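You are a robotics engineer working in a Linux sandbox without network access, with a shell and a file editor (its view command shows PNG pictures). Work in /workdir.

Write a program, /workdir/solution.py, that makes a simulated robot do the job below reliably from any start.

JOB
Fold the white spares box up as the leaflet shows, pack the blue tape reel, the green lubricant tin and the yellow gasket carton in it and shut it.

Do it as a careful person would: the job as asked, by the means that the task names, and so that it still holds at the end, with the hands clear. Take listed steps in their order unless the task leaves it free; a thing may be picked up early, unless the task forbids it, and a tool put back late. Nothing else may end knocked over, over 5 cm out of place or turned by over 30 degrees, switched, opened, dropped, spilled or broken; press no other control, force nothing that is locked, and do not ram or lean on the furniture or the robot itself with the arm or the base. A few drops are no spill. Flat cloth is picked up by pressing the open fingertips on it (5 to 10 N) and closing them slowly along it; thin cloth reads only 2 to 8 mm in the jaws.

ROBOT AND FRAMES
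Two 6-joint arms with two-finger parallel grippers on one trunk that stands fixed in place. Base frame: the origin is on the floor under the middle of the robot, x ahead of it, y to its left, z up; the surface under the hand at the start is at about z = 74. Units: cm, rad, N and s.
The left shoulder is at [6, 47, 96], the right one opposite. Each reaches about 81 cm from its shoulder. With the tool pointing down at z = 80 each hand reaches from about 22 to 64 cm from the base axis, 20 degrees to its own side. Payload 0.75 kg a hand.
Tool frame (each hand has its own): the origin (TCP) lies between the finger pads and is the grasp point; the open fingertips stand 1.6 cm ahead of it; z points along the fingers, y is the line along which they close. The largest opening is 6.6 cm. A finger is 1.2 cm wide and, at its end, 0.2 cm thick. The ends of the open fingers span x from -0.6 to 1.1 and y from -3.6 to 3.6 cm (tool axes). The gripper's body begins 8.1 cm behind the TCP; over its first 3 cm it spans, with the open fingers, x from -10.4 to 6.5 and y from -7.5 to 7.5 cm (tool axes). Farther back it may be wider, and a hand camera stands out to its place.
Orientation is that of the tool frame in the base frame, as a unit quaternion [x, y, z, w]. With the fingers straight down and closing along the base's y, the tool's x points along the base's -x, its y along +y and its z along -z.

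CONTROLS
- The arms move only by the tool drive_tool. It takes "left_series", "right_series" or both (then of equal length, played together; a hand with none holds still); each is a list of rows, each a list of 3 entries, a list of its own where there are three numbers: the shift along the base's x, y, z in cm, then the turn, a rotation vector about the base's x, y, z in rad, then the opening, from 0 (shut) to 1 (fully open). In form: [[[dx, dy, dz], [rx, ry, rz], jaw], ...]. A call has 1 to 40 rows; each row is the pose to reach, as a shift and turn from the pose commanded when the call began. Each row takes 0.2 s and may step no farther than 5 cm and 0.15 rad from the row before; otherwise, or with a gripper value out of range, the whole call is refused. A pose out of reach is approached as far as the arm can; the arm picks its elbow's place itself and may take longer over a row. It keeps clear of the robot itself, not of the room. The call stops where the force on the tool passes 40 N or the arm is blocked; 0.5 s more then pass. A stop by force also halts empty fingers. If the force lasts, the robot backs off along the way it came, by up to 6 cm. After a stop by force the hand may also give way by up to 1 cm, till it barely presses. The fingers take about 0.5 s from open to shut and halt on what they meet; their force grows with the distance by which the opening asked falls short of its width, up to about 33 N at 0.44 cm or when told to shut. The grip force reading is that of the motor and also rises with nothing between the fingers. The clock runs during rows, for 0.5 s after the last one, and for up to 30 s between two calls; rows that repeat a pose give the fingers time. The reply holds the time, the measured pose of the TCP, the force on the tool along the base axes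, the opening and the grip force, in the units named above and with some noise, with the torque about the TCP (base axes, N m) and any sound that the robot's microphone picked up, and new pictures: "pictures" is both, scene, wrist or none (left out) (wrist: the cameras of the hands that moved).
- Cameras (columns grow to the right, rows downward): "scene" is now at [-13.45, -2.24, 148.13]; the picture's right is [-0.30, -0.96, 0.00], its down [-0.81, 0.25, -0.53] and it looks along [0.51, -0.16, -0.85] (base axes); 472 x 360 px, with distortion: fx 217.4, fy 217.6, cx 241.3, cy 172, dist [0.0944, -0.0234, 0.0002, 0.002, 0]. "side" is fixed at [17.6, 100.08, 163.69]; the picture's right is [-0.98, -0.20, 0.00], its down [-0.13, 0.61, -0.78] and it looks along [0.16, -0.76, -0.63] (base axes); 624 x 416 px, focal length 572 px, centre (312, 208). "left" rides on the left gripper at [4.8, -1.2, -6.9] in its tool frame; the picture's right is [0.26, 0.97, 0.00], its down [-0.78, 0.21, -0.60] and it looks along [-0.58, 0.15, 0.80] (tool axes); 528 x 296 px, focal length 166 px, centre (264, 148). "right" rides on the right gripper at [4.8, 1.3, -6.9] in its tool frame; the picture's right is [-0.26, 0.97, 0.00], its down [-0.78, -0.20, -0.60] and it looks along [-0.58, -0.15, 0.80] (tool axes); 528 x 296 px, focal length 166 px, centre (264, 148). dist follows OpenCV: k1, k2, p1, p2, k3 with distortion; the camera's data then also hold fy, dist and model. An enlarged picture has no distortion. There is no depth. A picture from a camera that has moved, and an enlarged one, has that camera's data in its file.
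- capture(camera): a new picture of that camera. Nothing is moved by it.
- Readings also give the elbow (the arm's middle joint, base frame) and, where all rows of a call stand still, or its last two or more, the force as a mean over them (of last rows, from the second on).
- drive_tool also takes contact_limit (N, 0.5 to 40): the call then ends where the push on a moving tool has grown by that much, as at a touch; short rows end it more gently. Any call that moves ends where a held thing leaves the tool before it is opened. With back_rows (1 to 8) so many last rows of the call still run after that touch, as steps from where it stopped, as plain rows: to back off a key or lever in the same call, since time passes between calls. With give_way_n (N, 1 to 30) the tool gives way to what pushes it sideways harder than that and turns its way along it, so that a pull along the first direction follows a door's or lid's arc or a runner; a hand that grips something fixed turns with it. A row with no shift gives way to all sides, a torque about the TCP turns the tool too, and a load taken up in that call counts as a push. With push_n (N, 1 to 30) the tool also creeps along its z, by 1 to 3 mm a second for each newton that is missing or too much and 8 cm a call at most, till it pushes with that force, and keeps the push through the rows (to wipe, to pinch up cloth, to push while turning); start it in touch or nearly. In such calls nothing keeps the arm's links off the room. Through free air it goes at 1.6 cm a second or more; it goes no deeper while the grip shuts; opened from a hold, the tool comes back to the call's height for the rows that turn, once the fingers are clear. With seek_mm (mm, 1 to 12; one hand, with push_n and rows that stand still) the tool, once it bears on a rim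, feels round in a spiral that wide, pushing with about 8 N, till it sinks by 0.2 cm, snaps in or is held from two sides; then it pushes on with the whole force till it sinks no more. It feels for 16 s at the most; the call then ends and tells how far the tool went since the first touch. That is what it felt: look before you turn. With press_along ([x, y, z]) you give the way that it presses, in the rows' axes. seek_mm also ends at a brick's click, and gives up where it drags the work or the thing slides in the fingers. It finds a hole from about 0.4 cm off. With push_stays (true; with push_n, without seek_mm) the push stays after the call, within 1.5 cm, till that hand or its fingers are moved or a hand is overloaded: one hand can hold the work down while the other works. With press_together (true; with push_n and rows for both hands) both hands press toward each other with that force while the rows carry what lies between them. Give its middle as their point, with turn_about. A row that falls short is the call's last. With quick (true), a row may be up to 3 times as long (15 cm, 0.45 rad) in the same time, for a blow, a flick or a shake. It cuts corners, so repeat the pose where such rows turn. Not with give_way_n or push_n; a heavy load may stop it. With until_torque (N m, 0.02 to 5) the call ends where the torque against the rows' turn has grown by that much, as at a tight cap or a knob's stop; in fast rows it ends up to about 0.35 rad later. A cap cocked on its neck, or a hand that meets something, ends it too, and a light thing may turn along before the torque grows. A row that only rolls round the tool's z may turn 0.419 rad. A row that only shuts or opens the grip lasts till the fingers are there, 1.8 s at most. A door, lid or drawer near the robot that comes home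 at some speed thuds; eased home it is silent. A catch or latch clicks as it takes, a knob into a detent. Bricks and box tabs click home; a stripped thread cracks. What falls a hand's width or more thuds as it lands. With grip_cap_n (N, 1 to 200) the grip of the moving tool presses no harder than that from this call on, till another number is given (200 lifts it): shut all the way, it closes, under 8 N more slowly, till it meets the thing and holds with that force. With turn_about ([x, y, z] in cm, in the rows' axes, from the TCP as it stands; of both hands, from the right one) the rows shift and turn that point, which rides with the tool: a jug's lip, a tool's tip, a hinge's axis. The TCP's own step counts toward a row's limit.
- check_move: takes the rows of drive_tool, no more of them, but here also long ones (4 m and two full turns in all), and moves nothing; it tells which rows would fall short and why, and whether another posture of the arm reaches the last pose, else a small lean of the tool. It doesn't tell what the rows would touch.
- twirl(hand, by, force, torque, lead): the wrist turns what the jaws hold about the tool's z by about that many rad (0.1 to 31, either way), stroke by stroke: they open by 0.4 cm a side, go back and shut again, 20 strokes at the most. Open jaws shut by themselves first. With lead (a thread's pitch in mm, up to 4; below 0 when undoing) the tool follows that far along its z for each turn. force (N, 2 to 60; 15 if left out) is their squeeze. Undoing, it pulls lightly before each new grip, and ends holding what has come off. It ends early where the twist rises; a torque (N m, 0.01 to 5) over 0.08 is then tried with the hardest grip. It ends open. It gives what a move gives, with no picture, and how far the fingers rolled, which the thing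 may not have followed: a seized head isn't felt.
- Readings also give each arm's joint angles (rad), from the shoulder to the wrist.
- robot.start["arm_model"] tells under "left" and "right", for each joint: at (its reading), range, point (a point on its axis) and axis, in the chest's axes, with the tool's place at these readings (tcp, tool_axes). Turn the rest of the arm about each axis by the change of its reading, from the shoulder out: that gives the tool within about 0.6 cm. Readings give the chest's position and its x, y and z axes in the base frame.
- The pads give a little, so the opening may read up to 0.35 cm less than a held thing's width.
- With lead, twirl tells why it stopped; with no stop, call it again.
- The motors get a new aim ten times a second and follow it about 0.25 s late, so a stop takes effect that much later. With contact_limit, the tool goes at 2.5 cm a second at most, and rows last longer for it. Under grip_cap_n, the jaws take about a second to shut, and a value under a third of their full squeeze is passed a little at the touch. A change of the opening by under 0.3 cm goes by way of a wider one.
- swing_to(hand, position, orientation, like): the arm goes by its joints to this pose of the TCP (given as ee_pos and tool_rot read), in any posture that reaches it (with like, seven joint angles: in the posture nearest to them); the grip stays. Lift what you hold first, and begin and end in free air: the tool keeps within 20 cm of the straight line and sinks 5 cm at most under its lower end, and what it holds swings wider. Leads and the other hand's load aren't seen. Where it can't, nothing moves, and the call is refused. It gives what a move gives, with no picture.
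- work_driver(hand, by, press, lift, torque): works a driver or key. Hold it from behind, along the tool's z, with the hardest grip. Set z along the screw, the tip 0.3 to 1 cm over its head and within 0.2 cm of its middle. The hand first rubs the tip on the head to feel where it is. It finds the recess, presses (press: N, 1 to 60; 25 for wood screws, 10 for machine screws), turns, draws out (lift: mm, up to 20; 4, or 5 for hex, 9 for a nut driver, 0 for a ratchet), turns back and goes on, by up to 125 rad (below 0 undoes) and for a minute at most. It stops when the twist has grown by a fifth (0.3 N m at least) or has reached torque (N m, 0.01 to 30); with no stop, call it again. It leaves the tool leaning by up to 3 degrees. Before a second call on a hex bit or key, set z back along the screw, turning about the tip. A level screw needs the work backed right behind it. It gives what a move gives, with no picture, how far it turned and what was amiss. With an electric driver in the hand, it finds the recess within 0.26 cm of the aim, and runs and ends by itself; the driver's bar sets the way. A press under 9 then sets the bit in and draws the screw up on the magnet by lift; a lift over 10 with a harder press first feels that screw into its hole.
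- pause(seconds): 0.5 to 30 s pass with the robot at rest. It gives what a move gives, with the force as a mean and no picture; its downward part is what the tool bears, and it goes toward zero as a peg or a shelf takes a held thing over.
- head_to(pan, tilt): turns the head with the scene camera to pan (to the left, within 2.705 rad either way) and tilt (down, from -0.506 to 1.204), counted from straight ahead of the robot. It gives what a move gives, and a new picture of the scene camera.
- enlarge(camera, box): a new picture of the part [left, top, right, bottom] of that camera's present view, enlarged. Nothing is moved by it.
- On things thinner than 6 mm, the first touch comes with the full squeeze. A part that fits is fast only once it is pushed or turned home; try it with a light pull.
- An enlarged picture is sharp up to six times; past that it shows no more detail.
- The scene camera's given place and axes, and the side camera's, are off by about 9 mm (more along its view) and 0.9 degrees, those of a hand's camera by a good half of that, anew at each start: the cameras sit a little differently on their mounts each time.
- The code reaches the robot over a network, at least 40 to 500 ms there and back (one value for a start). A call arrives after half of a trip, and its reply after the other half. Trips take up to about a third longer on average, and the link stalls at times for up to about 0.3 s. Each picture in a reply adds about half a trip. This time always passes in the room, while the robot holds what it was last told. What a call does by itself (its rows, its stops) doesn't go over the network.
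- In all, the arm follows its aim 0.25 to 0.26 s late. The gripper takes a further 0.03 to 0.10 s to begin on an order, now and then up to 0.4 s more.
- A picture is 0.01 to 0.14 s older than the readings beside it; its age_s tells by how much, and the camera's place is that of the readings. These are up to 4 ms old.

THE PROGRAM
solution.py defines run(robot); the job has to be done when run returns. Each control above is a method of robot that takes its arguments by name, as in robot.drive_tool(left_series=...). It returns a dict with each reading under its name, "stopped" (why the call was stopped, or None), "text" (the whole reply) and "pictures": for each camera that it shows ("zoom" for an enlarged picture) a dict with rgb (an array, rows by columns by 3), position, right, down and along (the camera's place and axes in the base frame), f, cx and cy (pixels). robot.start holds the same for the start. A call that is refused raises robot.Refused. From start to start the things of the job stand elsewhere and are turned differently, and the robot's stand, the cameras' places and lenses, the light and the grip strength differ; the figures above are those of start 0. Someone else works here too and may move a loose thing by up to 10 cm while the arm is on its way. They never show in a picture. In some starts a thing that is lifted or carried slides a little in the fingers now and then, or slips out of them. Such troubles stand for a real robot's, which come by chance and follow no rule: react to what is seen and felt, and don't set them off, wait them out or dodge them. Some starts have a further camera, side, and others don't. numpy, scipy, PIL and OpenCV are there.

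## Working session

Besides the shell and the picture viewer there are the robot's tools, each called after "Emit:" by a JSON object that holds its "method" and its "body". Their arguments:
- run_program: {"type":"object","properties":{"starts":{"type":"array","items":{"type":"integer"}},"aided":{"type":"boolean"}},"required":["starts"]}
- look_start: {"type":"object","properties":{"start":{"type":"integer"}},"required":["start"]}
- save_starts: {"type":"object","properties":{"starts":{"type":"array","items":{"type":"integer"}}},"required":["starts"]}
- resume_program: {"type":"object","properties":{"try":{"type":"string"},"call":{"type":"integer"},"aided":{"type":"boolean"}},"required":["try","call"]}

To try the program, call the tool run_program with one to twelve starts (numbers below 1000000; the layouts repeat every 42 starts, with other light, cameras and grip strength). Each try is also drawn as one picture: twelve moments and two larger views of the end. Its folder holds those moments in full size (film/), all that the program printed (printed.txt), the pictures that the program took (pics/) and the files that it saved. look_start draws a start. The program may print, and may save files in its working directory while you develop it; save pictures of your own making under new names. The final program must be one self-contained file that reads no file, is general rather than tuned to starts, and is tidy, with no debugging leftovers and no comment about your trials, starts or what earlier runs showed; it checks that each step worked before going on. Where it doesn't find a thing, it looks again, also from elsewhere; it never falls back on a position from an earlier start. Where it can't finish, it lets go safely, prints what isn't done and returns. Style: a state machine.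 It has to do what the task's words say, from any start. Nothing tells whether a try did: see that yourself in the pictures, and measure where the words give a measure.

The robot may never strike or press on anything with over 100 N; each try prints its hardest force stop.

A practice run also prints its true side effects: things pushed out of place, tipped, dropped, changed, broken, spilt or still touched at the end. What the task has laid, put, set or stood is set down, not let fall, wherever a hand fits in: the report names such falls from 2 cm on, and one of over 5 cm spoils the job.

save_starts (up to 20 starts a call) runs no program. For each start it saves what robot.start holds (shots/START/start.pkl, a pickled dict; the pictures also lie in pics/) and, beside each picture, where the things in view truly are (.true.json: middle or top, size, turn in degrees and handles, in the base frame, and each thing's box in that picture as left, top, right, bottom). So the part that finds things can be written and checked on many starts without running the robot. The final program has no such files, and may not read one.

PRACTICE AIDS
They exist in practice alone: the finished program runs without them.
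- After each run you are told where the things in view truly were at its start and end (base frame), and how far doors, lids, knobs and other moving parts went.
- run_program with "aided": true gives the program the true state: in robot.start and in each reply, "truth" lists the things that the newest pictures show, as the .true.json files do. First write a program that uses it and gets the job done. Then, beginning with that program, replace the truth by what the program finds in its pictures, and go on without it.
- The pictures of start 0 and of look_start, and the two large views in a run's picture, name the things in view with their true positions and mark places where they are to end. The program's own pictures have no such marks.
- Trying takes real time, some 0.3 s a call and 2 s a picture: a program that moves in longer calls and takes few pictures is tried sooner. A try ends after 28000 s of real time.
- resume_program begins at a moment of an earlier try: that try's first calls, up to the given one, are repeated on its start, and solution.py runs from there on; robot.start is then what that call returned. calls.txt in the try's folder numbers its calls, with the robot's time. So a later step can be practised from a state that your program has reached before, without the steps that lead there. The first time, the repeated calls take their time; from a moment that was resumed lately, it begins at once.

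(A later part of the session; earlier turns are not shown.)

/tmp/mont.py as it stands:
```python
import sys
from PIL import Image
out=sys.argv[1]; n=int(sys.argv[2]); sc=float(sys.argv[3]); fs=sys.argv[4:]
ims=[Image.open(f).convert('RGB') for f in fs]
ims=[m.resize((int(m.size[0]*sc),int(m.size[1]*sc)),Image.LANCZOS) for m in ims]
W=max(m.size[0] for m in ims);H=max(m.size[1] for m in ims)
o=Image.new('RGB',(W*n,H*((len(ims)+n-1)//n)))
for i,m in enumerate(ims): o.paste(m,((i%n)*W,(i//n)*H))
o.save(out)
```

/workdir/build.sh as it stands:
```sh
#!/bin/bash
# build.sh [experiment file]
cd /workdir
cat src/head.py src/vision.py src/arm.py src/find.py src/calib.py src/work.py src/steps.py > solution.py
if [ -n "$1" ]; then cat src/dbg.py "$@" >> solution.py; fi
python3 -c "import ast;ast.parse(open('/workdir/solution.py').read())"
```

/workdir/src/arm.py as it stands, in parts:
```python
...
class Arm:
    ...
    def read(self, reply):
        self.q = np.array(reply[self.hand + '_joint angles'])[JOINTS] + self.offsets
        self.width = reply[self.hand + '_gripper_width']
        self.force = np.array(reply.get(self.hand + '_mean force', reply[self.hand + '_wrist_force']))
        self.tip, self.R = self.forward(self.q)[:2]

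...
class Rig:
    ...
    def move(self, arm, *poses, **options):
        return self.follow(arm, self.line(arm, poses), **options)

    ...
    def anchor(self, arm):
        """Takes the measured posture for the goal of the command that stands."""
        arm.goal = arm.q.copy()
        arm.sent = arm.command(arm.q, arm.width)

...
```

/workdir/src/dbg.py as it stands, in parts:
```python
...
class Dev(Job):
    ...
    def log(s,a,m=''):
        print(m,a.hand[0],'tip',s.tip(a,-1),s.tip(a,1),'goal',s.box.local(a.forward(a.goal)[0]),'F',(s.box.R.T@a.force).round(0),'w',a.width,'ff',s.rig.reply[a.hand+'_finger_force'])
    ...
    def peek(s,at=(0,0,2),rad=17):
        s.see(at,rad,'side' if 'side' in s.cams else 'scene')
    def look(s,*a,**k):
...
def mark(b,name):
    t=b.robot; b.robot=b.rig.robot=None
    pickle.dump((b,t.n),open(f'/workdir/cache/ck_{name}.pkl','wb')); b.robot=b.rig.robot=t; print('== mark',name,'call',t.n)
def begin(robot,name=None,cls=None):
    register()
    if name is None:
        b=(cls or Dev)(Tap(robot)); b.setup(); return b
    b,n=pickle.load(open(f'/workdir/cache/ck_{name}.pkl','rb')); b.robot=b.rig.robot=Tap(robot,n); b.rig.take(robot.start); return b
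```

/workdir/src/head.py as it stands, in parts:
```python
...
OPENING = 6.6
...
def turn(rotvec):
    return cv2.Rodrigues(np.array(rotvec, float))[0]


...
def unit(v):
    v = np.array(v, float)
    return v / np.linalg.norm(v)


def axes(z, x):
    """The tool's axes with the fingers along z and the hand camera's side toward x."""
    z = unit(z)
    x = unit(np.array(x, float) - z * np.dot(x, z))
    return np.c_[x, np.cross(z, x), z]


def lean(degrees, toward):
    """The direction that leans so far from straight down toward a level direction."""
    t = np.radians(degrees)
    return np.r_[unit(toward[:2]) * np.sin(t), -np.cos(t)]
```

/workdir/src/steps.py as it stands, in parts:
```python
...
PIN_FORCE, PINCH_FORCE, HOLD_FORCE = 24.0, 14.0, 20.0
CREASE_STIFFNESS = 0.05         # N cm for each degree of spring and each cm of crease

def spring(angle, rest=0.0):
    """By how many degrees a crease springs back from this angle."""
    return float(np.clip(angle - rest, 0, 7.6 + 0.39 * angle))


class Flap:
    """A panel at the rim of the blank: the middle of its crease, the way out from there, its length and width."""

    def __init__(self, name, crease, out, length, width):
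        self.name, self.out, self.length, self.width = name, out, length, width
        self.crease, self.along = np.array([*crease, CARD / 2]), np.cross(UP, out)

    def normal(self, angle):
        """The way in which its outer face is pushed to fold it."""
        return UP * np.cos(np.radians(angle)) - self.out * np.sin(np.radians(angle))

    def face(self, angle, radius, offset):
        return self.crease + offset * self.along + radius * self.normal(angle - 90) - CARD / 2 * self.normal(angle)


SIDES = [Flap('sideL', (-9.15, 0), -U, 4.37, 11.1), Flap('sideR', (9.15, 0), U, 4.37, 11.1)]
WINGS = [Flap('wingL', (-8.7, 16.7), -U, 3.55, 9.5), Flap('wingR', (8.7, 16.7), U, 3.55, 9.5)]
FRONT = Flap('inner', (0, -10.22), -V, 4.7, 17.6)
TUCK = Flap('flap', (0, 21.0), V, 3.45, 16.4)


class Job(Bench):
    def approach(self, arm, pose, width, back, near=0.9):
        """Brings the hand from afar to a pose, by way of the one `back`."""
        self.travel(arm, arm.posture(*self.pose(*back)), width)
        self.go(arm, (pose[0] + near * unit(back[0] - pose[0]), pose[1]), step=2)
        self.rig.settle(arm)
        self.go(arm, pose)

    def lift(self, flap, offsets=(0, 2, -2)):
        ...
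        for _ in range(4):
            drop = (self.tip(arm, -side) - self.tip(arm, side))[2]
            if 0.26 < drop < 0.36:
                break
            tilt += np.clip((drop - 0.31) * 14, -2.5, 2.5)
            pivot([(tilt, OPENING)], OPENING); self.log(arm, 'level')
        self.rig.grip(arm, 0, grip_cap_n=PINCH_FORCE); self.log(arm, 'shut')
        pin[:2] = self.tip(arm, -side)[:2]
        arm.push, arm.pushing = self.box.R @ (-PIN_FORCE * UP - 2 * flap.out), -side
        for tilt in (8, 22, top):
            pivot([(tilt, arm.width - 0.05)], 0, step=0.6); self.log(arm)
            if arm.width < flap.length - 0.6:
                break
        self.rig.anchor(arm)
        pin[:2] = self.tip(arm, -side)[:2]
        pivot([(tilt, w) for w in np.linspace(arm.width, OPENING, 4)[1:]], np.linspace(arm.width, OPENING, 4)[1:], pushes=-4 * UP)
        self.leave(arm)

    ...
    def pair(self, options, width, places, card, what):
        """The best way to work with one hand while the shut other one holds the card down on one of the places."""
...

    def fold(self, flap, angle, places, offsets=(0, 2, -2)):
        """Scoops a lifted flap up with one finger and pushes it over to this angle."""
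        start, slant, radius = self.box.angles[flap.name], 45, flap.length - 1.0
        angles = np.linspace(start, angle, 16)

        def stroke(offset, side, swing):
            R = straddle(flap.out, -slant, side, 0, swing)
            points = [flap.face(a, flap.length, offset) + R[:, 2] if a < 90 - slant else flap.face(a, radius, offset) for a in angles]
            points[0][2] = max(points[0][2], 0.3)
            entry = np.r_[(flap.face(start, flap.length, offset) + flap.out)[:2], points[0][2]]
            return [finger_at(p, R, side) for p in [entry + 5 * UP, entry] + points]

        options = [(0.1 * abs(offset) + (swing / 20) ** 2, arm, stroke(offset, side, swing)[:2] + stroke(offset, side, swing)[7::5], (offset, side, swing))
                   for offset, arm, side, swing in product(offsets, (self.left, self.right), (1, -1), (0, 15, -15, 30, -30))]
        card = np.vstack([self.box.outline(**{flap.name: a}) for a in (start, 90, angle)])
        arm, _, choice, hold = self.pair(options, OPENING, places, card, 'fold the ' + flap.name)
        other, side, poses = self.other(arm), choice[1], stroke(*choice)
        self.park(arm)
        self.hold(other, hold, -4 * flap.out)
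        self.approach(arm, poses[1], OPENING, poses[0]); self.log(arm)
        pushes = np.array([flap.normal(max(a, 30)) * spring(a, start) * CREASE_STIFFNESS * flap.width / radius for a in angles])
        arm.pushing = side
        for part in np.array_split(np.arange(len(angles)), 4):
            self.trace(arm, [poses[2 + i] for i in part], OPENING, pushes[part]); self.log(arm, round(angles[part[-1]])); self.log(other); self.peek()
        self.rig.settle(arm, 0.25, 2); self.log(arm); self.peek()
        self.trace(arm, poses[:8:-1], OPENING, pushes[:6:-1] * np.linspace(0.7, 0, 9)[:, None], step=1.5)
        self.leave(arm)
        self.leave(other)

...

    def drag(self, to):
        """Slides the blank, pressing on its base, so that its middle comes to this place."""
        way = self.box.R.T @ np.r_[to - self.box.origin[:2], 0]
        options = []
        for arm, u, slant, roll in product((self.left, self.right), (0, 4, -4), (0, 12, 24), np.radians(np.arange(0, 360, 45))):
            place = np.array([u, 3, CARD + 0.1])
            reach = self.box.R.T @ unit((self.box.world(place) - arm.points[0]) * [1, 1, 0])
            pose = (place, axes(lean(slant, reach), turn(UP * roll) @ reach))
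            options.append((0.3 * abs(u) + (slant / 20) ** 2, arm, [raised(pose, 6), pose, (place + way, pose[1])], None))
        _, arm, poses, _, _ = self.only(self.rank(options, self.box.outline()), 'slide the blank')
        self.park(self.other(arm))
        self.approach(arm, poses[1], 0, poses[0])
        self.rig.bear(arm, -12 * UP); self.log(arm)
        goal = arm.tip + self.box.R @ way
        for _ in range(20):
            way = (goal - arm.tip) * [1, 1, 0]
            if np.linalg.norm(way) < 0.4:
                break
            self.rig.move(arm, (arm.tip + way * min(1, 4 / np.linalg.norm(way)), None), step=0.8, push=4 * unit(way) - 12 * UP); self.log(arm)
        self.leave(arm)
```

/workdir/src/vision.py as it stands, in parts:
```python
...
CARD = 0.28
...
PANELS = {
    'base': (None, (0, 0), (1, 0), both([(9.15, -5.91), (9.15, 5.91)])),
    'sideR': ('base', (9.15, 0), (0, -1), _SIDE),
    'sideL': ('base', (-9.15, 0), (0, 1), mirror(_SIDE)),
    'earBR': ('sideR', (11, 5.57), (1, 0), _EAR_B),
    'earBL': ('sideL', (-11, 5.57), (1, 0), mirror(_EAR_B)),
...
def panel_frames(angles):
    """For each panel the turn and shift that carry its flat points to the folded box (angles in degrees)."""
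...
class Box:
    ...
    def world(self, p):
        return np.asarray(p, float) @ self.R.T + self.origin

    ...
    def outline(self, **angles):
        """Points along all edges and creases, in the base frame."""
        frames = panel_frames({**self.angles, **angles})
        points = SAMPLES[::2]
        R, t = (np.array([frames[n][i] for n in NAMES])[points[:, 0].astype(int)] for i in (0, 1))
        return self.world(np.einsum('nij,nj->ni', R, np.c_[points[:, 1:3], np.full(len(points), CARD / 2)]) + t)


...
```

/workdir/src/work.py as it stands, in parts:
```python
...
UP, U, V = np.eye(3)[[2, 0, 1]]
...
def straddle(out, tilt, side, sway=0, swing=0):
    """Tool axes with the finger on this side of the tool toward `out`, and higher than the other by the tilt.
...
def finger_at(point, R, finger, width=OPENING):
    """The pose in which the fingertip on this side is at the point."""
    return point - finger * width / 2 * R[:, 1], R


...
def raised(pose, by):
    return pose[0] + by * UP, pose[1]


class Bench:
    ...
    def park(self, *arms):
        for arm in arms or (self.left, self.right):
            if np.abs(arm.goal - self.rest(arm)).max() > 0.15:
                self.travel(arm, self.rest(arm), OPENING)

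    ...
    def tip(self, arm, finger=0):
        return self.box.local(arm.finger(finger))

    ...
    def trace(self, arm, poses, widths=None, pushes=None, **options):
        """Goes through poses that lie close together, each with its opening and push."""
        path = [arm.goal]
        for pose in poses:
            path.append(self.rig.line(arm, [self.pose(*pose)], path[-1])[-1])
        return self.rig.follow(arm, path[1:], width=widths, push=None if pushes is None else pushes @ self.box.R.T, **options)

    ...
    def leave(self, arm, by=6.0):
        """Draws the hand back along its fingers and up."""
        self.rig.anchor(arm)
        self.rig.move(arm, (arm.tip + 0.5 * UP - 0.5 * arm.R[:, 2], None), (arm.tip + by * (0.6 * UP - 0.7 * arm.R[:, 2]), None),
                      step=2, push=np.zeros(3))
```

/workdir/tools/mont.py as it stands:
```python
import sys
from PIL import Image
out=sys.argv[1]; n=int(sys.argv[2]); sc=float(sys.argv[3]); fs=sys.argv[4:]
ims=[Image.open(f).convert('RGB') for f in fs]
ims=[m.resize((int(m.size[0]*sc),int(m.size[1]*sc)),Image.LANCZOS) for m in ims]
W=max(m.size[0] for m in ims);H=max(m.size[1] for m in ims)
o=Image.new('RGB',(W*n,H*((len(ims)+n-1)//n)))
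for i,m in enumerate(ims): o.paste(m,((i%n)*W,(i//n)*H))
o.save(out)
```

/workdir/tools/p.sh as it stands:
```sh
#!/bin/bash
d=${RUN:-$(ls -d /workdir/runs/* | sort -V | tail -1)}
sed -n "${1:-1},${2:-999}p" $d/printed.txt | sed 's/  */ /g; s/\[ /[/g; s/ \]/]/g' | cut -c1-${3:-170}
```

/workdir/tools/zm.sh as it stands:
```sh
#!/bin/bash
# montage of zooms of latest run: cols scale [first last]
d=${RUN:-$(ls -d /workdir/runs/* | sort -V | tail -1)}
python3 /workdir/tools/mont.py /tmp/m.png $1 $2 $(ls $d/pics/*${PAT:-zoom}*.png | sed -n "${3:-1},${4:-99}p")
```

```bash
cd /workdir && tools/p.sh 1 42; tools/zm.sh 5 0.5
```

```text
box [0.37 -0.21 0.] [33.97 -0.71 74.07] -74.4
 l tip [-0.08 3.13 0.26] [-0.07 3.13 0.26] goal [-0.01 3. 0.38] F [5. 3. 13.] w 0.01 ff 16.1
 l tip [-4.15 6.54 0.3] [-4.14 6.55 0.3] goal [-3.37 5.12 0.26] F [9. -1. 9.] w 0.01 ff 16.0
 l tip [-2.72 2.9 0.37] [-2.71 2.9 0.37] goal [-3.37 5.12 0.3] F [-5. 2. 5.] w 0.01 ff 15.9
 l tip [-4.49 7.35 0.23] [-4.48 7.35 0.23] goal [-3.37 5.12 0.37] F [5. -1. 6.] w 0.01 ff 16.2
 l tip [-3.1 3.94 0.31] [-3.09 3.94 0.31] goal [-3.37 5.12 0.23] F [-4. 5. 12.] w 0.01 ff 16.1
 l tip [-4.19 7.04 0.26] [-4.18 7.05 0.26] goal [-3.37 5.12 0.31] F [5. -2. 9.] w 0.01 ff 15.2
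 l tip [-3.12 4.02 0.31] [-3.12 4.03 0.31] goal [-3.37 5.12 0.26] F [-4. 4. 12.] w 0.01 ff 15.7
 l tip [-4.45 7.52 0.26] [-4.44 7.53 0.26] goal [-3.37 5.12 0.31] F [2. -3. 7.] w 0.01 ff 15.7
 l tip [-3.09 3.92 0.24] [-3.08 3.92 0.24] goal [-3.37 5.12 0.26] F [-0. 6. 6.] w 0.01 ff 15.8
 l tip [-4.11 6.87 0.22] [-4.1 6.87 0.22] goal [-3.37 5.12 0.24] F [0. -7. 13.] w 0.01 ff 15.8
 l tip [-3.01 4.07 0.23] [-3. 4.07 0.23] goal [-3.37 5.12 0.24] F [1. 6. 13.] w 0.01 ff 15.8
 l tip [-4.08 6.88 0.25] [-4.07 6.88 0.25] goal [-3.37 5.12 0.24] F [4. -4. 11.] w 0.01 ff 16.1
 l tip [-3.02 3.95 0.34] [-3.01 3.95 0.34] goal [-3.37 5.12 0.24] F [-3. 4. 13.] w 0.01 ff 16.1
 l tip [-4.32 7.17 0.26] [-4.31 7.18 0.26] goal [-3.37 5.12 0.34] F [5. -1. 8.] w 0.01 ff 15.6
 l tip [-3.02 3.8 0.31] [-3.01 3.81 0.31] goal [-3.37 5.12 0.26] F [-3. 5. 12.] w 0.01 ff 15.8
 l tip [-4.54 7.57 0.26] [-4.53 7.57 0.26] goal [-3.37 5.12 0.31] F [-1. -3. 8.] w 0.01 ff 15.9
 l tip [-2.94 3.72 0.26] [-2.93 3.73 0.26] goal [-3.37 5.12 0.26] F [-2. 4. 12.] w 0.01 ff 15.7
 l tip [-4.01 6.73 0.26] [-4. 6.73 0.26] goal [-3.37 5.12 0.26] F [5. -3. 10.] w 0.01 ff 16.1
 l tip [-3. 3.67 0.28] [-2.99 3.67 0.28] goal [-3.37 5.12 0.26] F [-6. 2. 10.] w 0.01 ff 15.9
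 l tip [-4.07 7. 0.26] [-4.06 7. 0.26] goal [-3.37 5.12 0.26] F [5. -2. 10.] w 0.01 ff 15.8
 l tip [-3.03 3.63 0.26] [-3.02 3.63 0.26] goal [-3.37 5.12 0.26] F [-1. 5. 9.] w 0.01 ff 16.1
 see ([32.3, 1.1, 74.1], -78.0, 0) {}
== mark a call 33
 lift sideL left 1.1 [-7.42 -2. 0.28] 1 0
shut l tip [-8.18 -2.07 0.25] [-13.65 -1.96 -0.02] goal [-10.72 -2. 0.08] F [1. 0. 27.] w 5.48 ff 13.0
 l tip [-8.14 -2.04 0.27] [-13.51 -1.95 1.01] goal [-10.87 -2.07 0.66] F [-8. -1. 25.] w 5.42 ff 13.4
 l tip [-8.04 -2.09 0.31] [-12.92 -2.08 2.2] goal [-10.67 -2.07 1.29] F [-15. -2. 30.] w 5.23 ff 13.6
 STOP 42 stopped in row 9 (left hand): the force on the tool passed its limit at 40 N (the readings are from after the 
 l tip [-7.63 -1.98 0.42] [-12.28 -2.01 3.04] goal [-9.96 -1.99 1.73] F [5. 1. -1.] w 5.33 ff 0.4
 see ([32.6, 0.6, 74.1], -77.0, 0) {'sideL': 16}
== mark lsideL call 45
 pair fold the sideL left [1.8 1.7 0.1 3.6] (0, 1, -15) hold [6. 0. 0.43] [-0.12 0.13 -0.98] [0.66 -0.73 -0.17]
hold r tip [5.75 -0.09 0.33] [5.75 -0.09 0.33] goal [6.01 -0.01 0.43] F [6. 3. 20.] w 0.0 ff 16.3
 l tip [-9.87 -1.19 5.21] [-14.4 -0.01 0.55] goal [-12.16 -0.6 2.8] F [-2. -1. 3.] w 6.6 ff 0.0
40 l tip [-7.21 -1.3 6.91] [-11.72 -0.28 2.19] goal [-9.67 -0.79 4.45] F [-4. -0. -6.] w 6.6 ff 0.0
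 r tip [5.8 -0.16 0.26] [5.8 -0.16 0.26] goal [6.01 -0.01 0.43] F [5. 3. 21.] w 0.0 ff 16.3
 see ([32.4, 0.8, 74.1], -77.0, 0) {'sideL': 44}
72 l tip [-5.22 -1.33 8.37] [-9.66 -0.38 3.58] goal [-8.09 -0.61 5.63] F [-4. 1. -5.] w 6.6 ff 0.1
 r tip [5.8 -0.16 0.26] [5.8 -0.16 0.26] goal [6.01 -0.01 0.43] F [5. 4. 20.] w 0.0 ff 16.9
 see ([32.4, 0.8, 74.1], -77.0, 0) {'sideL': 87}
104 l tip [-3.2 -1.54 8.71] [-7.63 -0.54 3.92] goal [-6.22 -0.61 5.78] F [-7. -1. 2.] w 6.6 ff 0.1
```

View /tmp/m.png

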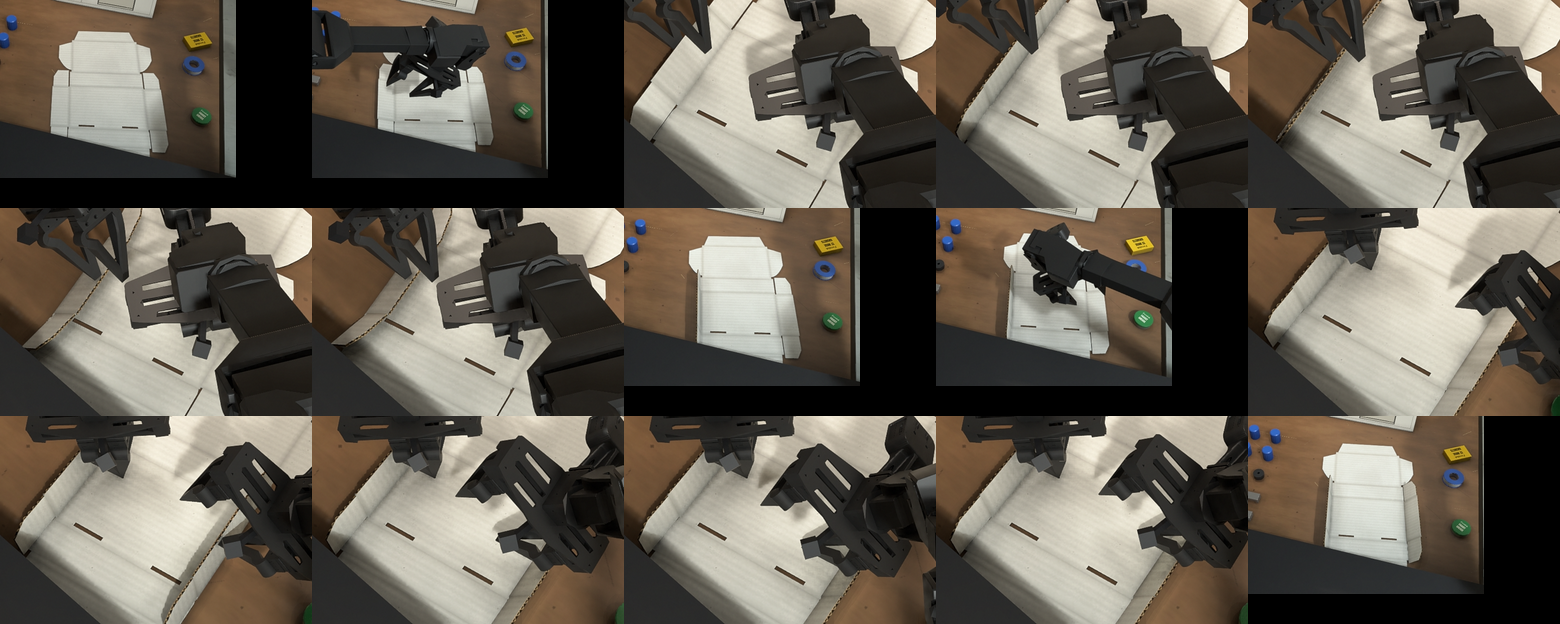

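```bash
cd /workdir && ls -l --time-style=full-iso runs/033_start31/ | head; python3 - <<'E'
s=open('src/steps.py').read()
a=s.index("class Flap:"); b=s.index("SIDES = ")
s=s[:a]+'''class Flap:
    """A panel to fold: the middle of its crease, the way out from there, its length and width, and its parent's normal."""

    def __init__(self, name, crease, out, length, width, up=UP):
        self.name, self.out, self.length, self.width, self.up = name, out, length, width, up
        self.crease, self.along = np.array([*crease, CARD / 2][:3]), np.cross(up, out)

    def normal(self, angle):
        """The way in which its outer face is pushed to fold it."""
        return self.up * np.cos(np.radians(angle)) - self.out * np.sin(np.radians(angle))

    def face(self, angle, radius, offset=0.0, off=0.0):
        """A point of its outer face, or `off` that face."""
        return self.crease + offset * self.along + radius * self.normal(angle - 90) - (CARD / 2 + off) * self.normal(angle)

    def angle_at(self, point, off=0.0):
        """The angle at which the point lies so far off its outer face."""
        x, y = (point - self.crease) @ self.out, (point - self.crease) @ self.up
        return (np.degrees(np.arctan2(y, x) + np.arcsin(min((CARD / 2 + off) / np.hypot(x, y), 1))) + 90) % 360 - 90

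    def push(self, angle, rest, radius):
        return self.normal(angle) * spring(angle, rest) * CREASE_STIFFNESS * self.width / radius


'''+s[b:]
s=s.replace("CREASE_STIFFNESS = 0.05 ","CREASE_STIFFNESS = 0.035")
a=s.index("    def fold(self"); 
s=s[:a]+'''    def sweep(self, arm, flap, end, R, radius, offset=0.0, finger=0, stride=16):
        """Pushes a panel round its crease, each stride from where the fingertip has got to; returns the angle reached."""
        def off(angle):
            return 0.0 if finger else 0.55 * abs(flap.normal(angle) @ R[:, 0]) + 0.2 * abs(flap.normal(angle) @ R[:, 1])

        rest, arm.pushing = self.box.angles[flap.name], finger
        angle = flap.angle_at(self.tip(arm, finger))
        for _ in range(20):
            angle = flap.angle_at(self.tip(arm, finger), off(angle))
            print('     sweep', round(angle), self.tip(arm, finger), np.round(np.linalg.norm(np.cross(self.tip(arm, finger) - flap.crease, flap.along)), 2), self.tip(self.other(arm)))
            if angle > end - 3:
                break
            aim = min(angle + stride, end + 2)
            self.rig.anchor(arm)
            if self.trace(arm, [finger_at(flap.face(aim, radius, offset, off(aim)), R, finger)], pushes=flap.push(aim, rest, radius)):
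                break
        self.peek()
        self.rig.anchor(arm)
        back = [finger_at(flap.face(a, radius, offset, off(a)), R, finger) for a in np.linspace(angle, 0.5 * angle, 5)[1:]]
        self.trace(arm, back, pushes=np.outer([0.5, 0.2, 0, 0], flap.push(angle, rest, radius)), step=1.5)
        return angle

    def fold(self, flap, angle, places, offsets=(0, 2, -2)):
        """Scoops a lifted flap up with one finger and pushes it over to this angle."""
        start, slant, radius = self.box.angles[flap.name], 45, flap.length - 1.1

        def stroke(offset, side, swing):
            R = straddle(flap.out, -slant, side, 0, swing)
            points = [flap.face(a, flap.length, offset) + 1.1 * R[:, 2] for a in np.linspace(start, 90 - slant, 4)]
            points[0][2] = max(points[0][2], 0.3)
            entry = np.r_[(flap.face(start, flap.length, offset) + flap.out)[:2], points[0][2]]
            return [finger_at(p, R, side) for p in [entry + 5 * UP, entry] + points + [flap.face(a, radius, offset) for a in (90, angle)]]

        options = [(0.1 * abs(offset) + (swing / 20) ** 2, arm, [stroke(offset, side, swing)[i] for i in (0, 1, 5, 6, 7)], (offset, side, swing))
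                   for offset, arm, side, swing in product(offsets, (self.left, self.right), (1, -1), (0, 15, -15, 30, -30))]
        card = np.vstack([self.box.outline(**{flap.name: a}) for a in (start, 90, angle)])
        arm, _, (offset, side, swing), hold = self.pair(options, OPENING, places, card, 'fold the ' + flap.name)
        other, poses = self.other(arm), stroke(offset, side, swing)
        self.park(arm)
        self.hold(other, hold, -3 * flap.out)
        self.approach(arm, poses[1], OPENING, poses[0]); self.log(arm)
        arm.pushing = side
        self.trace(arm, poses[2:6], pushes=np.array([flap.push(a, start, radius) for a in np.linspace(start, 90 - slant, 4)]))
        self.sweep(arm, flap, angle, poses[0][1], radius, offset, side)
        self.leave(arm)
        self.leave(other)

    def fold_ear(self, name, angle):
        """Sweeps an ear of a standing side round with the shut fingertips."""
        su, sv = (1 if name[-1] == 'R' else -1), (1 if name[-2] == 'B' else -1)
        F, t = panel_frames(self.box.angles)[PANELS[name][0]]
        flap, radius = Flap(name, F @ [su * 11.8, sv * 5.57, CARD / 2] + t, sv * V, 5.0, 4.0, F[:, 2]), 3.3
        start = self.box.angles[name]

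        def stroke(R):
            poses = [(flap.face(a, radius, 0, off), R) for a, off in ((start, 1.8), (60, 0.4), (110, 0.4), (angle, 0.4))]
            return [raised(poses[0], 5)] + poses

        options = []
        for arm, roll in product((self.left, self.right), np.radians(np.arange(0, 360, 45))):
            reach = self.box.R.T @ unit((self.box.world([su * 9, sv * 6, 0]) - arm.points[0]) * [1, 1, 0])
            for slant, toward in ((0, reach), (12, reach), (24, reach), (12, -su * U), (24, -su * U)):
                R = axes(lean(slant, toward), turn(UP * roll) @ U)
                options.append(((slant / 20) ** 2, arm, stroke(R), R))
        places = [(0.03 * (6 + su * u), np.array([u, v, CARD])) for u in (-su * 6, -su * 3, 0) for v in (-2.5, 2.5)]
        arm, poses, R, hold = self.pair(options, 0, places, self.box.outline(), 'fold the ' + name)
        other = self.other(arm)
        self.park(arm)
        self.hold(other, hold, 0 * U)
        self.approach(arm, poses[1], 0, poses[0]); self.log(arm)
        self.sweep(arm, flap, angle, R, radius, stride=24)
        self.leave(arm)
        self.leave(other)

'''+s[s.index("    def drag(self"):]
a=s.index("        goal = arm.tip + self.box.R @ way")
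s=s[:a]+'''        way = self.box.R @ way
        goal = arm.tip + way
        for _ in range(20):
            left = (goal - arm.tip) * [1, 1, 0]
            if left @ unit(way) < 0.8:
                break
            self.rig.move(arm, (arm.tip + left * min(1, 4 / np.linalg.norm(left)), None), step=0.8, push=3 * unit(way) - 12 * UP); self.log(arm)
        self.leave(arm)
'''
s=s.replace("""        arm.push, arm.pushing = self.box.R @ (-PIN_FORCE * UP - 2 * flap.out), -side
        for tilt in (8, 22, top):
""","""        arm.pushing = -side
        for tilt, less in ((8, 0), (22, 2), (top, 6)):
            arm.push = self.box.R @ ((less - PIN_FORCE) * UP - (2 - less / 2) * flap.out)
""")
open('src/steps.py','w').write(s)
E
cat > /tmp/e.py <<'E'
def run(robot):
    b=begin(robot,'lsideR'); rig=b.rig; L,Rr=b.left,b.right; robot=b.robot
    f=SIDES[1]
    b.fold(f,136,[(0.05*(6+u),f.out*u+v*V+CARD*UP) for u in (-6,-3,0) for v in (-3,0,3)]); b.park(); b.look(); mark(b,f.name)
    for e in ('earBR','earBL','earFR','earFL'):
        b.fold_ear(e,160); b.look(); mark(b,e)
E
./build.sh /tmp/e.py
```

```text
total 3944
-rw-r--r-- 1 agent agent    2303 1970-01-01 00:00:00.000000000 +0000 calls.txt
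drwxr-xr-x 2 agent agent    4096 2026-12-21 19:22:44.317210309 +0000 film
-rw-r--r-- 1 agent agent 1395501 1970-01-01 00:00:00.000000000 +0000 film.png
-rw-r--r-- 1 agent agent  508269 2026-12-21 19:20:05.057072351 +0000 look033.pkl
-rw-r--r-- 1 agent agent  509784 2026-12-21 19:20:25.809601795 +0000 look045.pkl
-rw-r--r-- 1 agent agent  508269 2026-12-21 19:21:10.968114589 +0000 look070.pkl
-rw-r--r-- 1 agent agent  509832 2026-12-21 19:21:31.979101611 +0000 look081.pkl
-rw-r--r-- 1 agent agent  508269 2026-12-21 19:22:25.245053185 +0000 look109.pkl
drwxr-xr-x 2 agent agent    4096 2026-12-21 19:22:25.233000484 +0000 pics
```

Emit:
{"method": "resume_program", "body": {"try": "033_start31", "call": 81, "aided": true}}

```text
start 31: the program ran to its end; ended at 399 s after 129 calls; force stops 3, the hardest at 41 N; side effects: none; picture: runs/034_start31/film.png
truly, at the start (base frame, cm): white spares box middle [33.6, -0.5, 74.1], turned -74.0 degrees; blue tape reel middle [49.9, -18.2, 74.8], turned -95.0 degrees; white spares box inside top [33.7, -0.5, 74.3], turned -74.0 degrees; green lubricant tin middle [34.8, -20.5, 74.9], turned -124.0 degrees; yellow gasket carton middle [58.3, -18.8, 74.9], turned 120.0 degrees; black diffuser middle [36.1, -34.2, 75.2], turned -90.0 degrees; black diffuser middle [27.3, -34.2, 75.2], turned -90.0 degrees; black diffuser middle [44.9, -34.2, 75.2], turned -90.0 degrees; white spares box back wall middle [41.3, 1.8, 74.1], turned to -0.0 degrees (shut 90.0, open 0.0); white spares box left side middle [30.4, 10.3, 74.1], turned to 0.0 degrees (shut 90.0, open 0.0); white spares box left back ear middle [38.1, 12.6, 74.1], turned to 0.0 degrees (shut 90.0, open 0.0); cream impeller middle [36.1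, -43.0, 75.0], turned -73.0 degrees; white spares box front wall middle [25.8, -2.8, 74.1], turned to -0.0 degrees (shut 90.0, open 0.0); white spares box left front ear middle [22.4, 8.0, 74.1], turned to -0.0 degrees (shut 90.0, open 0.0); white spares box wall top middle [23.4, -3.5, 74.1], turned to -0.0 degrees (shut 90.0, open 0.0); cream impeller middle [27.3, -43.0, 75.0], turned -90.0 degrees
truly, at the end (base frame, cm): white spares box middle [32.7, 1.0, 74.1], turned -81.0 degrees; blue tape reel middle [49.9, -18.2, 74.8], turned -95.0 degrees; white spares box inside top [32.9, 1.0, 74.3], turned -81.0 degrees; green lubricant tin middle [34.8, -20.5, 74.9], turned -124.0 degrees; yellow gasket carton middle [58.3, -18.8, 74.9], turned 120.0 degrees; white spares box right side middle [34.2, -8.9, 76.1], turned to 67.3 degrees (shut 90.0, open 0.0); white spares box right back ear middle [42.2, -7.7, 76.1], turned to -1.1 degrees (shut 90.0, open 0.0); white spares box left front ear middle [23.0, 9.2, 76.3], turned to 2.6 degrees (shut 90.0, open 0.0); white spares box back wall middle [40.7, 2.2, 74.2], turned to 0.0 degrees (shut 90.0, open 0.0); white spares box right front ear middle [26.1, -10.2, 76.1], turned to -0.8 degrees (shut 90.0, open 0.0); white spares box left side middle [31.2, 10.6, 76.2], turned to 75.5 degrees (shut 90.0, open 0.0); white spares box front wall middle [24.7, -0.3, 74.2], turned to 0.1 degrees (shut 90.0, open 0.0); white spares box wall top middle [22.2, -0.6, 74.2], turned to -0.2 degrees (shut 90.0, open 0.0); white spares box inner wall middle [19.8, -1.0, 74.2], turned to 0.4 degrees (shut 90.0, open 0.0); white spares box right lid wing middle [50.0, -6.7, 74.2], turned to 0.2 degrees (shut 90.0, open 0.0); white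 spares box lid middle [48.1, 3.4, 74.2], turned to -0.0 degrees (shut 90.0, open 0.0)
truly, parts that move: white spares box back wall turns from 90 (shut) to 0 (open) degrees: -0 at the start, -0 to 2.4 on the way, 0 at the end; white spares box left side turns from 90 (shut) to 0 (open) degrees: 0 at the start, 0 to 143.3 on the way, 75.5 at the end; white spares box left back ear turns from 90 (shut) to 0 (open) degrees: 0 at the start, -19.8 to 4.2 on the way, -2 at the end; white spares box front wall turns from 90 (shut) to 0 (open) degrees: -0 at the start, -7.5 to 0.8 on the way, 0.1 at the end; white spares box left front ear turns from 90 (shut) to 0 (open) degrees: -0 at the start, -19.8 to 16.3 on the way, 2.6 at the end; white spares box wall top turns from 90 (shut) to 0 (open) degrees: -0 at the start, -0.2 to 1.9 on the way, -0.2 at the end; white spares box right side turns from 90 (shut) to 0 (open) degrees: 0 at the start, 0 to 137.7 on the way, 67.3 at the end; white spares box right back ear turns from 90 (shut) to 0 (open) degrees: 0 at the start, -5.6 to 0.4 on the way, -1.1 at the end
eR': 71, 'sideL': 73, 'earFR': -1, 'earBR': -1, 'earFL': -6}
   see ([32.1, 1.2, 74.2], -82.0, 0) {'sideR': 71, 'earFR': -1, 'earBR': -1, 'sideL': 73}
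== mark earBL call 155
   pair fold the earFR right [0.6 0.2 0.3 4.7] [[ 0.  1. -0.]
 [ 1. -0.  0.]
 [ 0. -0. -1.]] hold [-6.    2.5   0.43] [ 0.28 -0.25 -0.93] [-0.   -0.97  0.25]
hold l tip [-6.21  2.31  0.32] [-6.23  2.31  0.32] goal [-6.01  2.5   0.43] F [ 3. -5. 25.] w 0.02 ff 6.3
 r tip [11.84 -8.66  2.19] [11.85 -8.66  2.19] goal [11.89 -8.85  2.01] F [ 0. -1.  0.] w 0.01 ff 5.4
     sweep -22 [11.85 -8.66  2.19] 3.63 [-6.19  2.38  0.38]
     sweep -1 [10.58 -8.75  2.51] 3.23 [-6.21  2.39  0.37]
     sweep 21 [ 9.13 -8.74  2.78] 3.29 [-6.21  2.39  0.37]
     sweep 38 [ 8.48 -8.49  3.17] 3.34 [-6.21  2.39  0.37]
     sweep 51 [ 7.71 -8.29  3.26] 3.61 [-6.24  2.36  0.37]
     sweep 78 [ 7.23 -6.88  3.75] 3.25 [-6.23  2.43  0.47]
     sweep 99 [ 6.95 -5.79  3.76] 3.26 [-6.34  2.47  0.42]
     sweep 146 [ 7.39 -2.55  4.04] 4.2 [-6.47  2.67  0.31]
     sweep 165 [ 8.69 -2.89  2.93] 2.99 [-6.47  2.67  0.31]
   see ([32.6, 1.5, 74.1], -81.0, 0) {'sideL': 73, 'sideR': 72, 'earFR': -1, 'front': 1, 'earFL': -6, 'top': 1, 'earBR': -1, 'inner': 1}
   see ([32.5, 1.6, 74.1], -80.0, 0) {'sideL': 73, 'earFR': -1, 'earFL': -6, 'front': 1, 'top': 1, 'sideR': 71, 'inner': 1}
== mark earFR call 182
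   pair fold the earFL left [0.7 0.3 0.3 4.7] [[-0.71  0.71  0.  ]
 [ 0.71  0.71  0.  ]
 [ 0.    0.   -1.  ]] hold [6.   2.5  0.43] [-0.34 -0.15 -0.93] [-0.28 -0.92  0.25]
hold r tip [6.26 2.6  0.28] [6.25 2.6  0.28] goal [6.01 2.49 0.43] F [-6.  1. 22.] w 0.01 ff 4.7
 l tip [-12.32  -8.67   2.14] [-12.32  -8.67   2.14] goal [-12.1   -8.66   2.02] F [-1. -1.  2.] w 0.0 ff 5.7
     sweep -28 [-12.32  -8.67   2.14] 3.96 [6.32 2.65 0.33]
     sweep -3 [-10.73  -8.67   2.45] 3.21 [6.35 2.67 0.32]
     sweep 26 [-9.16 -8.72  2.92] 3.25 [6.35 2.67 0.32]
     sweep 43 [-8.08 -8.35  3.11] 3.36 [6.37 2.63 0.32]
     sweep 51 [-7.49 -8.06  3.24] 3.52 [6.38 2.63 0.32]
     sweep 69 [-7.06 -7.14  3.44] 3.35 [6.7  2.91 0.4 ]
     sweep 120 [-6.34 -3.96  4.25] 4.2 [6.75 2.89 0.28]
     sweep 154 [-7.97 -3.08  3.26] 3.21 [6.75 2.89 0.28]
     sweep 163 [-8.42 -3.08  2.81] 2.89 [6.75 2.89 0.28]
   see ([32.9, 1.2, 74.1], -81.0, 0) {'sideL': 76, 'sideR': 67, 'earFL': 3, 'earBR': -1, 'back': 1, 'earFR': -1, 'earBL': -2}
   see ([32.7, 1.0, 74.1], -81.0, 0) {'sideR': 67, 'earBR': -1, 'earFL': 3, 'earFR': -1, 'sideL': 76}
== mark earFL call 210
```

```bash
cd /workdir && tools/p.sh 1 58 130 | grep -v '^ \[' ; tools/zm.sh 4 0.62
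```

```text
 pair fold the sideR right [0.8 0.6 0.1 3.5] (0, -1, 0) hold [-6. 3. 0.43] [0.16 0.08 -0.98] [0.43 -0.9 -0.]
hold l tip [-6.02 2.97 0.23] [-6.03 2.96 0.23] goal [-6.01 3. 0.43] F [-2. 3. 20.] w 0.01 ff 4.4
 r tip [14.42 -0.08 0.31] [9.75 -0.08 4.95] goal [12.09 -0.01 2.64] F [3. -4. 3.] w 6.58 ff 0.2
 sweep 44 [11.64 0.05 2.35] 3.33 [-6.04 2.9 0.22]
 sweep 70 [10.39 -0.01 3.16] 3.26 [-6.04 2.9 0.22]
 sweep 96 [8.94 -0.47 3.57] 3.44 [-6.08 2.88 0.21]
 sweep 120 [7.52 -0.47 3.22] 3.48 [-6.04 2.79 0.21]
 sweep 137 [6.94 -0.53 2.38] 3.15 [-6.08 2.88 0.21]
 see ([32.6, 1.3, 74.1], -82.0, 0) {'sideL': 79, 'sideR': 138, 'earBL': -6, 'earBR': -6, 'earFR': -6, 'earFL': -6}
 see ([32.4, 1.5, 74.1], -82.0, 0) {}
== mark sideR call 102
 pair fold the earBR right [1.3 0.4 0.6 2.6] [[0.69 -0.71 -0.14]
hold l tip [-6.06 -2.38 0.39] [-6.06 -2.38 0.39] goal [-6.01 -2.5 0.43] F [7. 1. 22.] w 0.0 ff 4.4
 r tip [8.55 8.98 4.2] [8.55 8.98 4.2] goal [8.71 8.66 3.59] F [-1. 1. 2.] w 0.0 ff 4.3
 sweep -31 [8.55 8.98 4.2] 4.28 [-6.05 -2.38 0.4]
 sweep -5 [7.98 8.57 2.22] 3.09 [-6.05 -2.38 0.4]
 sweep 26 [6.49 8.46 1.31] 3.04 [-6.05 -2.38 0.4]
 sweep 51 [5.41 7.82 0.36] 3.26 [-6.05 -2.38 0.4]
 sweep 56 [5.26 7.87 0.34] 3.38 [-6.05 -2.38 0.4]
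 sweep 55 [5.28 7.91 0.4] 3.37 [-6.05 -2.38 0.4]
 sweep 55 [5.24 7.94 0.41] 3.4 [-6.09 -2.41 0.39]
 sweep 56 [5.25 7.83 0.39] 3.33 [-6.19 -2.48 0.33]
 sweep 57 [5.24 7.79 0.38] 3.31 [-6.19 -2.48 0.33]
 sweep 57 [5.23 7.78 0.38] 3.31 [-6.19 -2.48 0.33]
 sweep 58 [5.28 7.73 0.32] 3.28 [-6.19 -2.48 0.33]
 STOP 124 stopped in row 2 (right hand): the force on the tool passed its limit at 41 N (the readings are from after the
 see ([32.3, 1.5, 74.1], -82.0, 0) {'sideL': 62, 'earBR': -1, 'earFL': -6, 'sideR': 71, 'earBL': -6}
 see ([32.3, 1.5, 74.1], -82.0, 0) {'sideL': 62, 'earBR': -1, 'earFL': -6, 'sideR': 71, 'earBL': -6}
== mark earBR call 129
 pair fold the earBL left [0.2 0. 0.1 3.4] [[-0. -1. 0.]
hold r tip [6.07 -2.57 0.31] [6.07 -2.57 0.31] goal [6.01 -2.51 0.43] F [-5. 1. 19.] w 0.0 ff 0.1
 l tip [-12.24 8.66 1.82] [-12.26 8.66 1.82] goal [-12.4 8.64 1.44] F [0. -0. 2.] w 0.02 ff 6.3
 sweep -24 [-12.25 8.66 1.82] 3.67 [6.09 -2.55 0.32]
 sweep -2 [-11.01 8.84 2.29] 3.34 [6.09 -2.55 0.32]
 sweep 20 [-9.6 8.73 2.77] 3.26 [6.11 -2.6 0.31]
 sweep 45 [-8.75 8.13 3.33] 3.15 [6.11 -2.6 0.31]
 sweep 77 [-7.48 7.02 4.] 3.58 [6.11 -2.6 0.31]
 sweep 110 [-7.39 5.19 3.4] 3.08 [6.11 -2.6 0.31]
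 sweep 138 [-8.47 4.14 3.69] 2.66 [6.11 -2.6 0.31]
 sweep 170 [-9.6 3.44 3.21] 2.36 [6.11 -2.6 0.31]
 see ([32.2, 1.5, 74.1], -82.0, 0) {'sideR': 71, 'sideL': 73, 'earFR': -1, 'earBR': -1, 'earFL': -6}
 see ([32.1, 1.2, 74.2], -82.0, 0) {'sideR': 71, 'earFR': -1, 'earBR': -1, 'sideL': 73}
== mark earBL call 155
 pair fold the earFR right [0.6 0.2 0.3 4.7] [[0. 1. -0.]
hold l tip [-6.21 2.31 0.32] [-6.23 2.31 0.32] goal [-6.01 2.5 0.43] F [3. -5. 25.] w 0.02 ff 6.3
 r tip [11.84 -8.66 2.19] [11.85 -8.66 2.19] goal [11.89 -8.85 2.01] F [0. -1. 0.] w 0.01 ff 5.4
 sweep -22 [11.85 -8.66 2.19] 3.63 [-6.19 2.38 0.38]
 sweep -1 [10.58 -8.75 2.51] 3.23 [-6.21 2.39 0.37]
 sweep 21 [9.13 -8.74 2.78] 3.29 [-6.21 2.39 0.37]
 sweep 38 [8.48 -8.49 3.17] 3.34 [-6.21 2.39 0.37]
 sweep 51 [7.71 -8.29 3.26] 3.61 [-6.24 2.36 0.37]
 sweep 78 [7.23 -6.88 3.75] 3.25 [-6.23 2.43 0.47]
```

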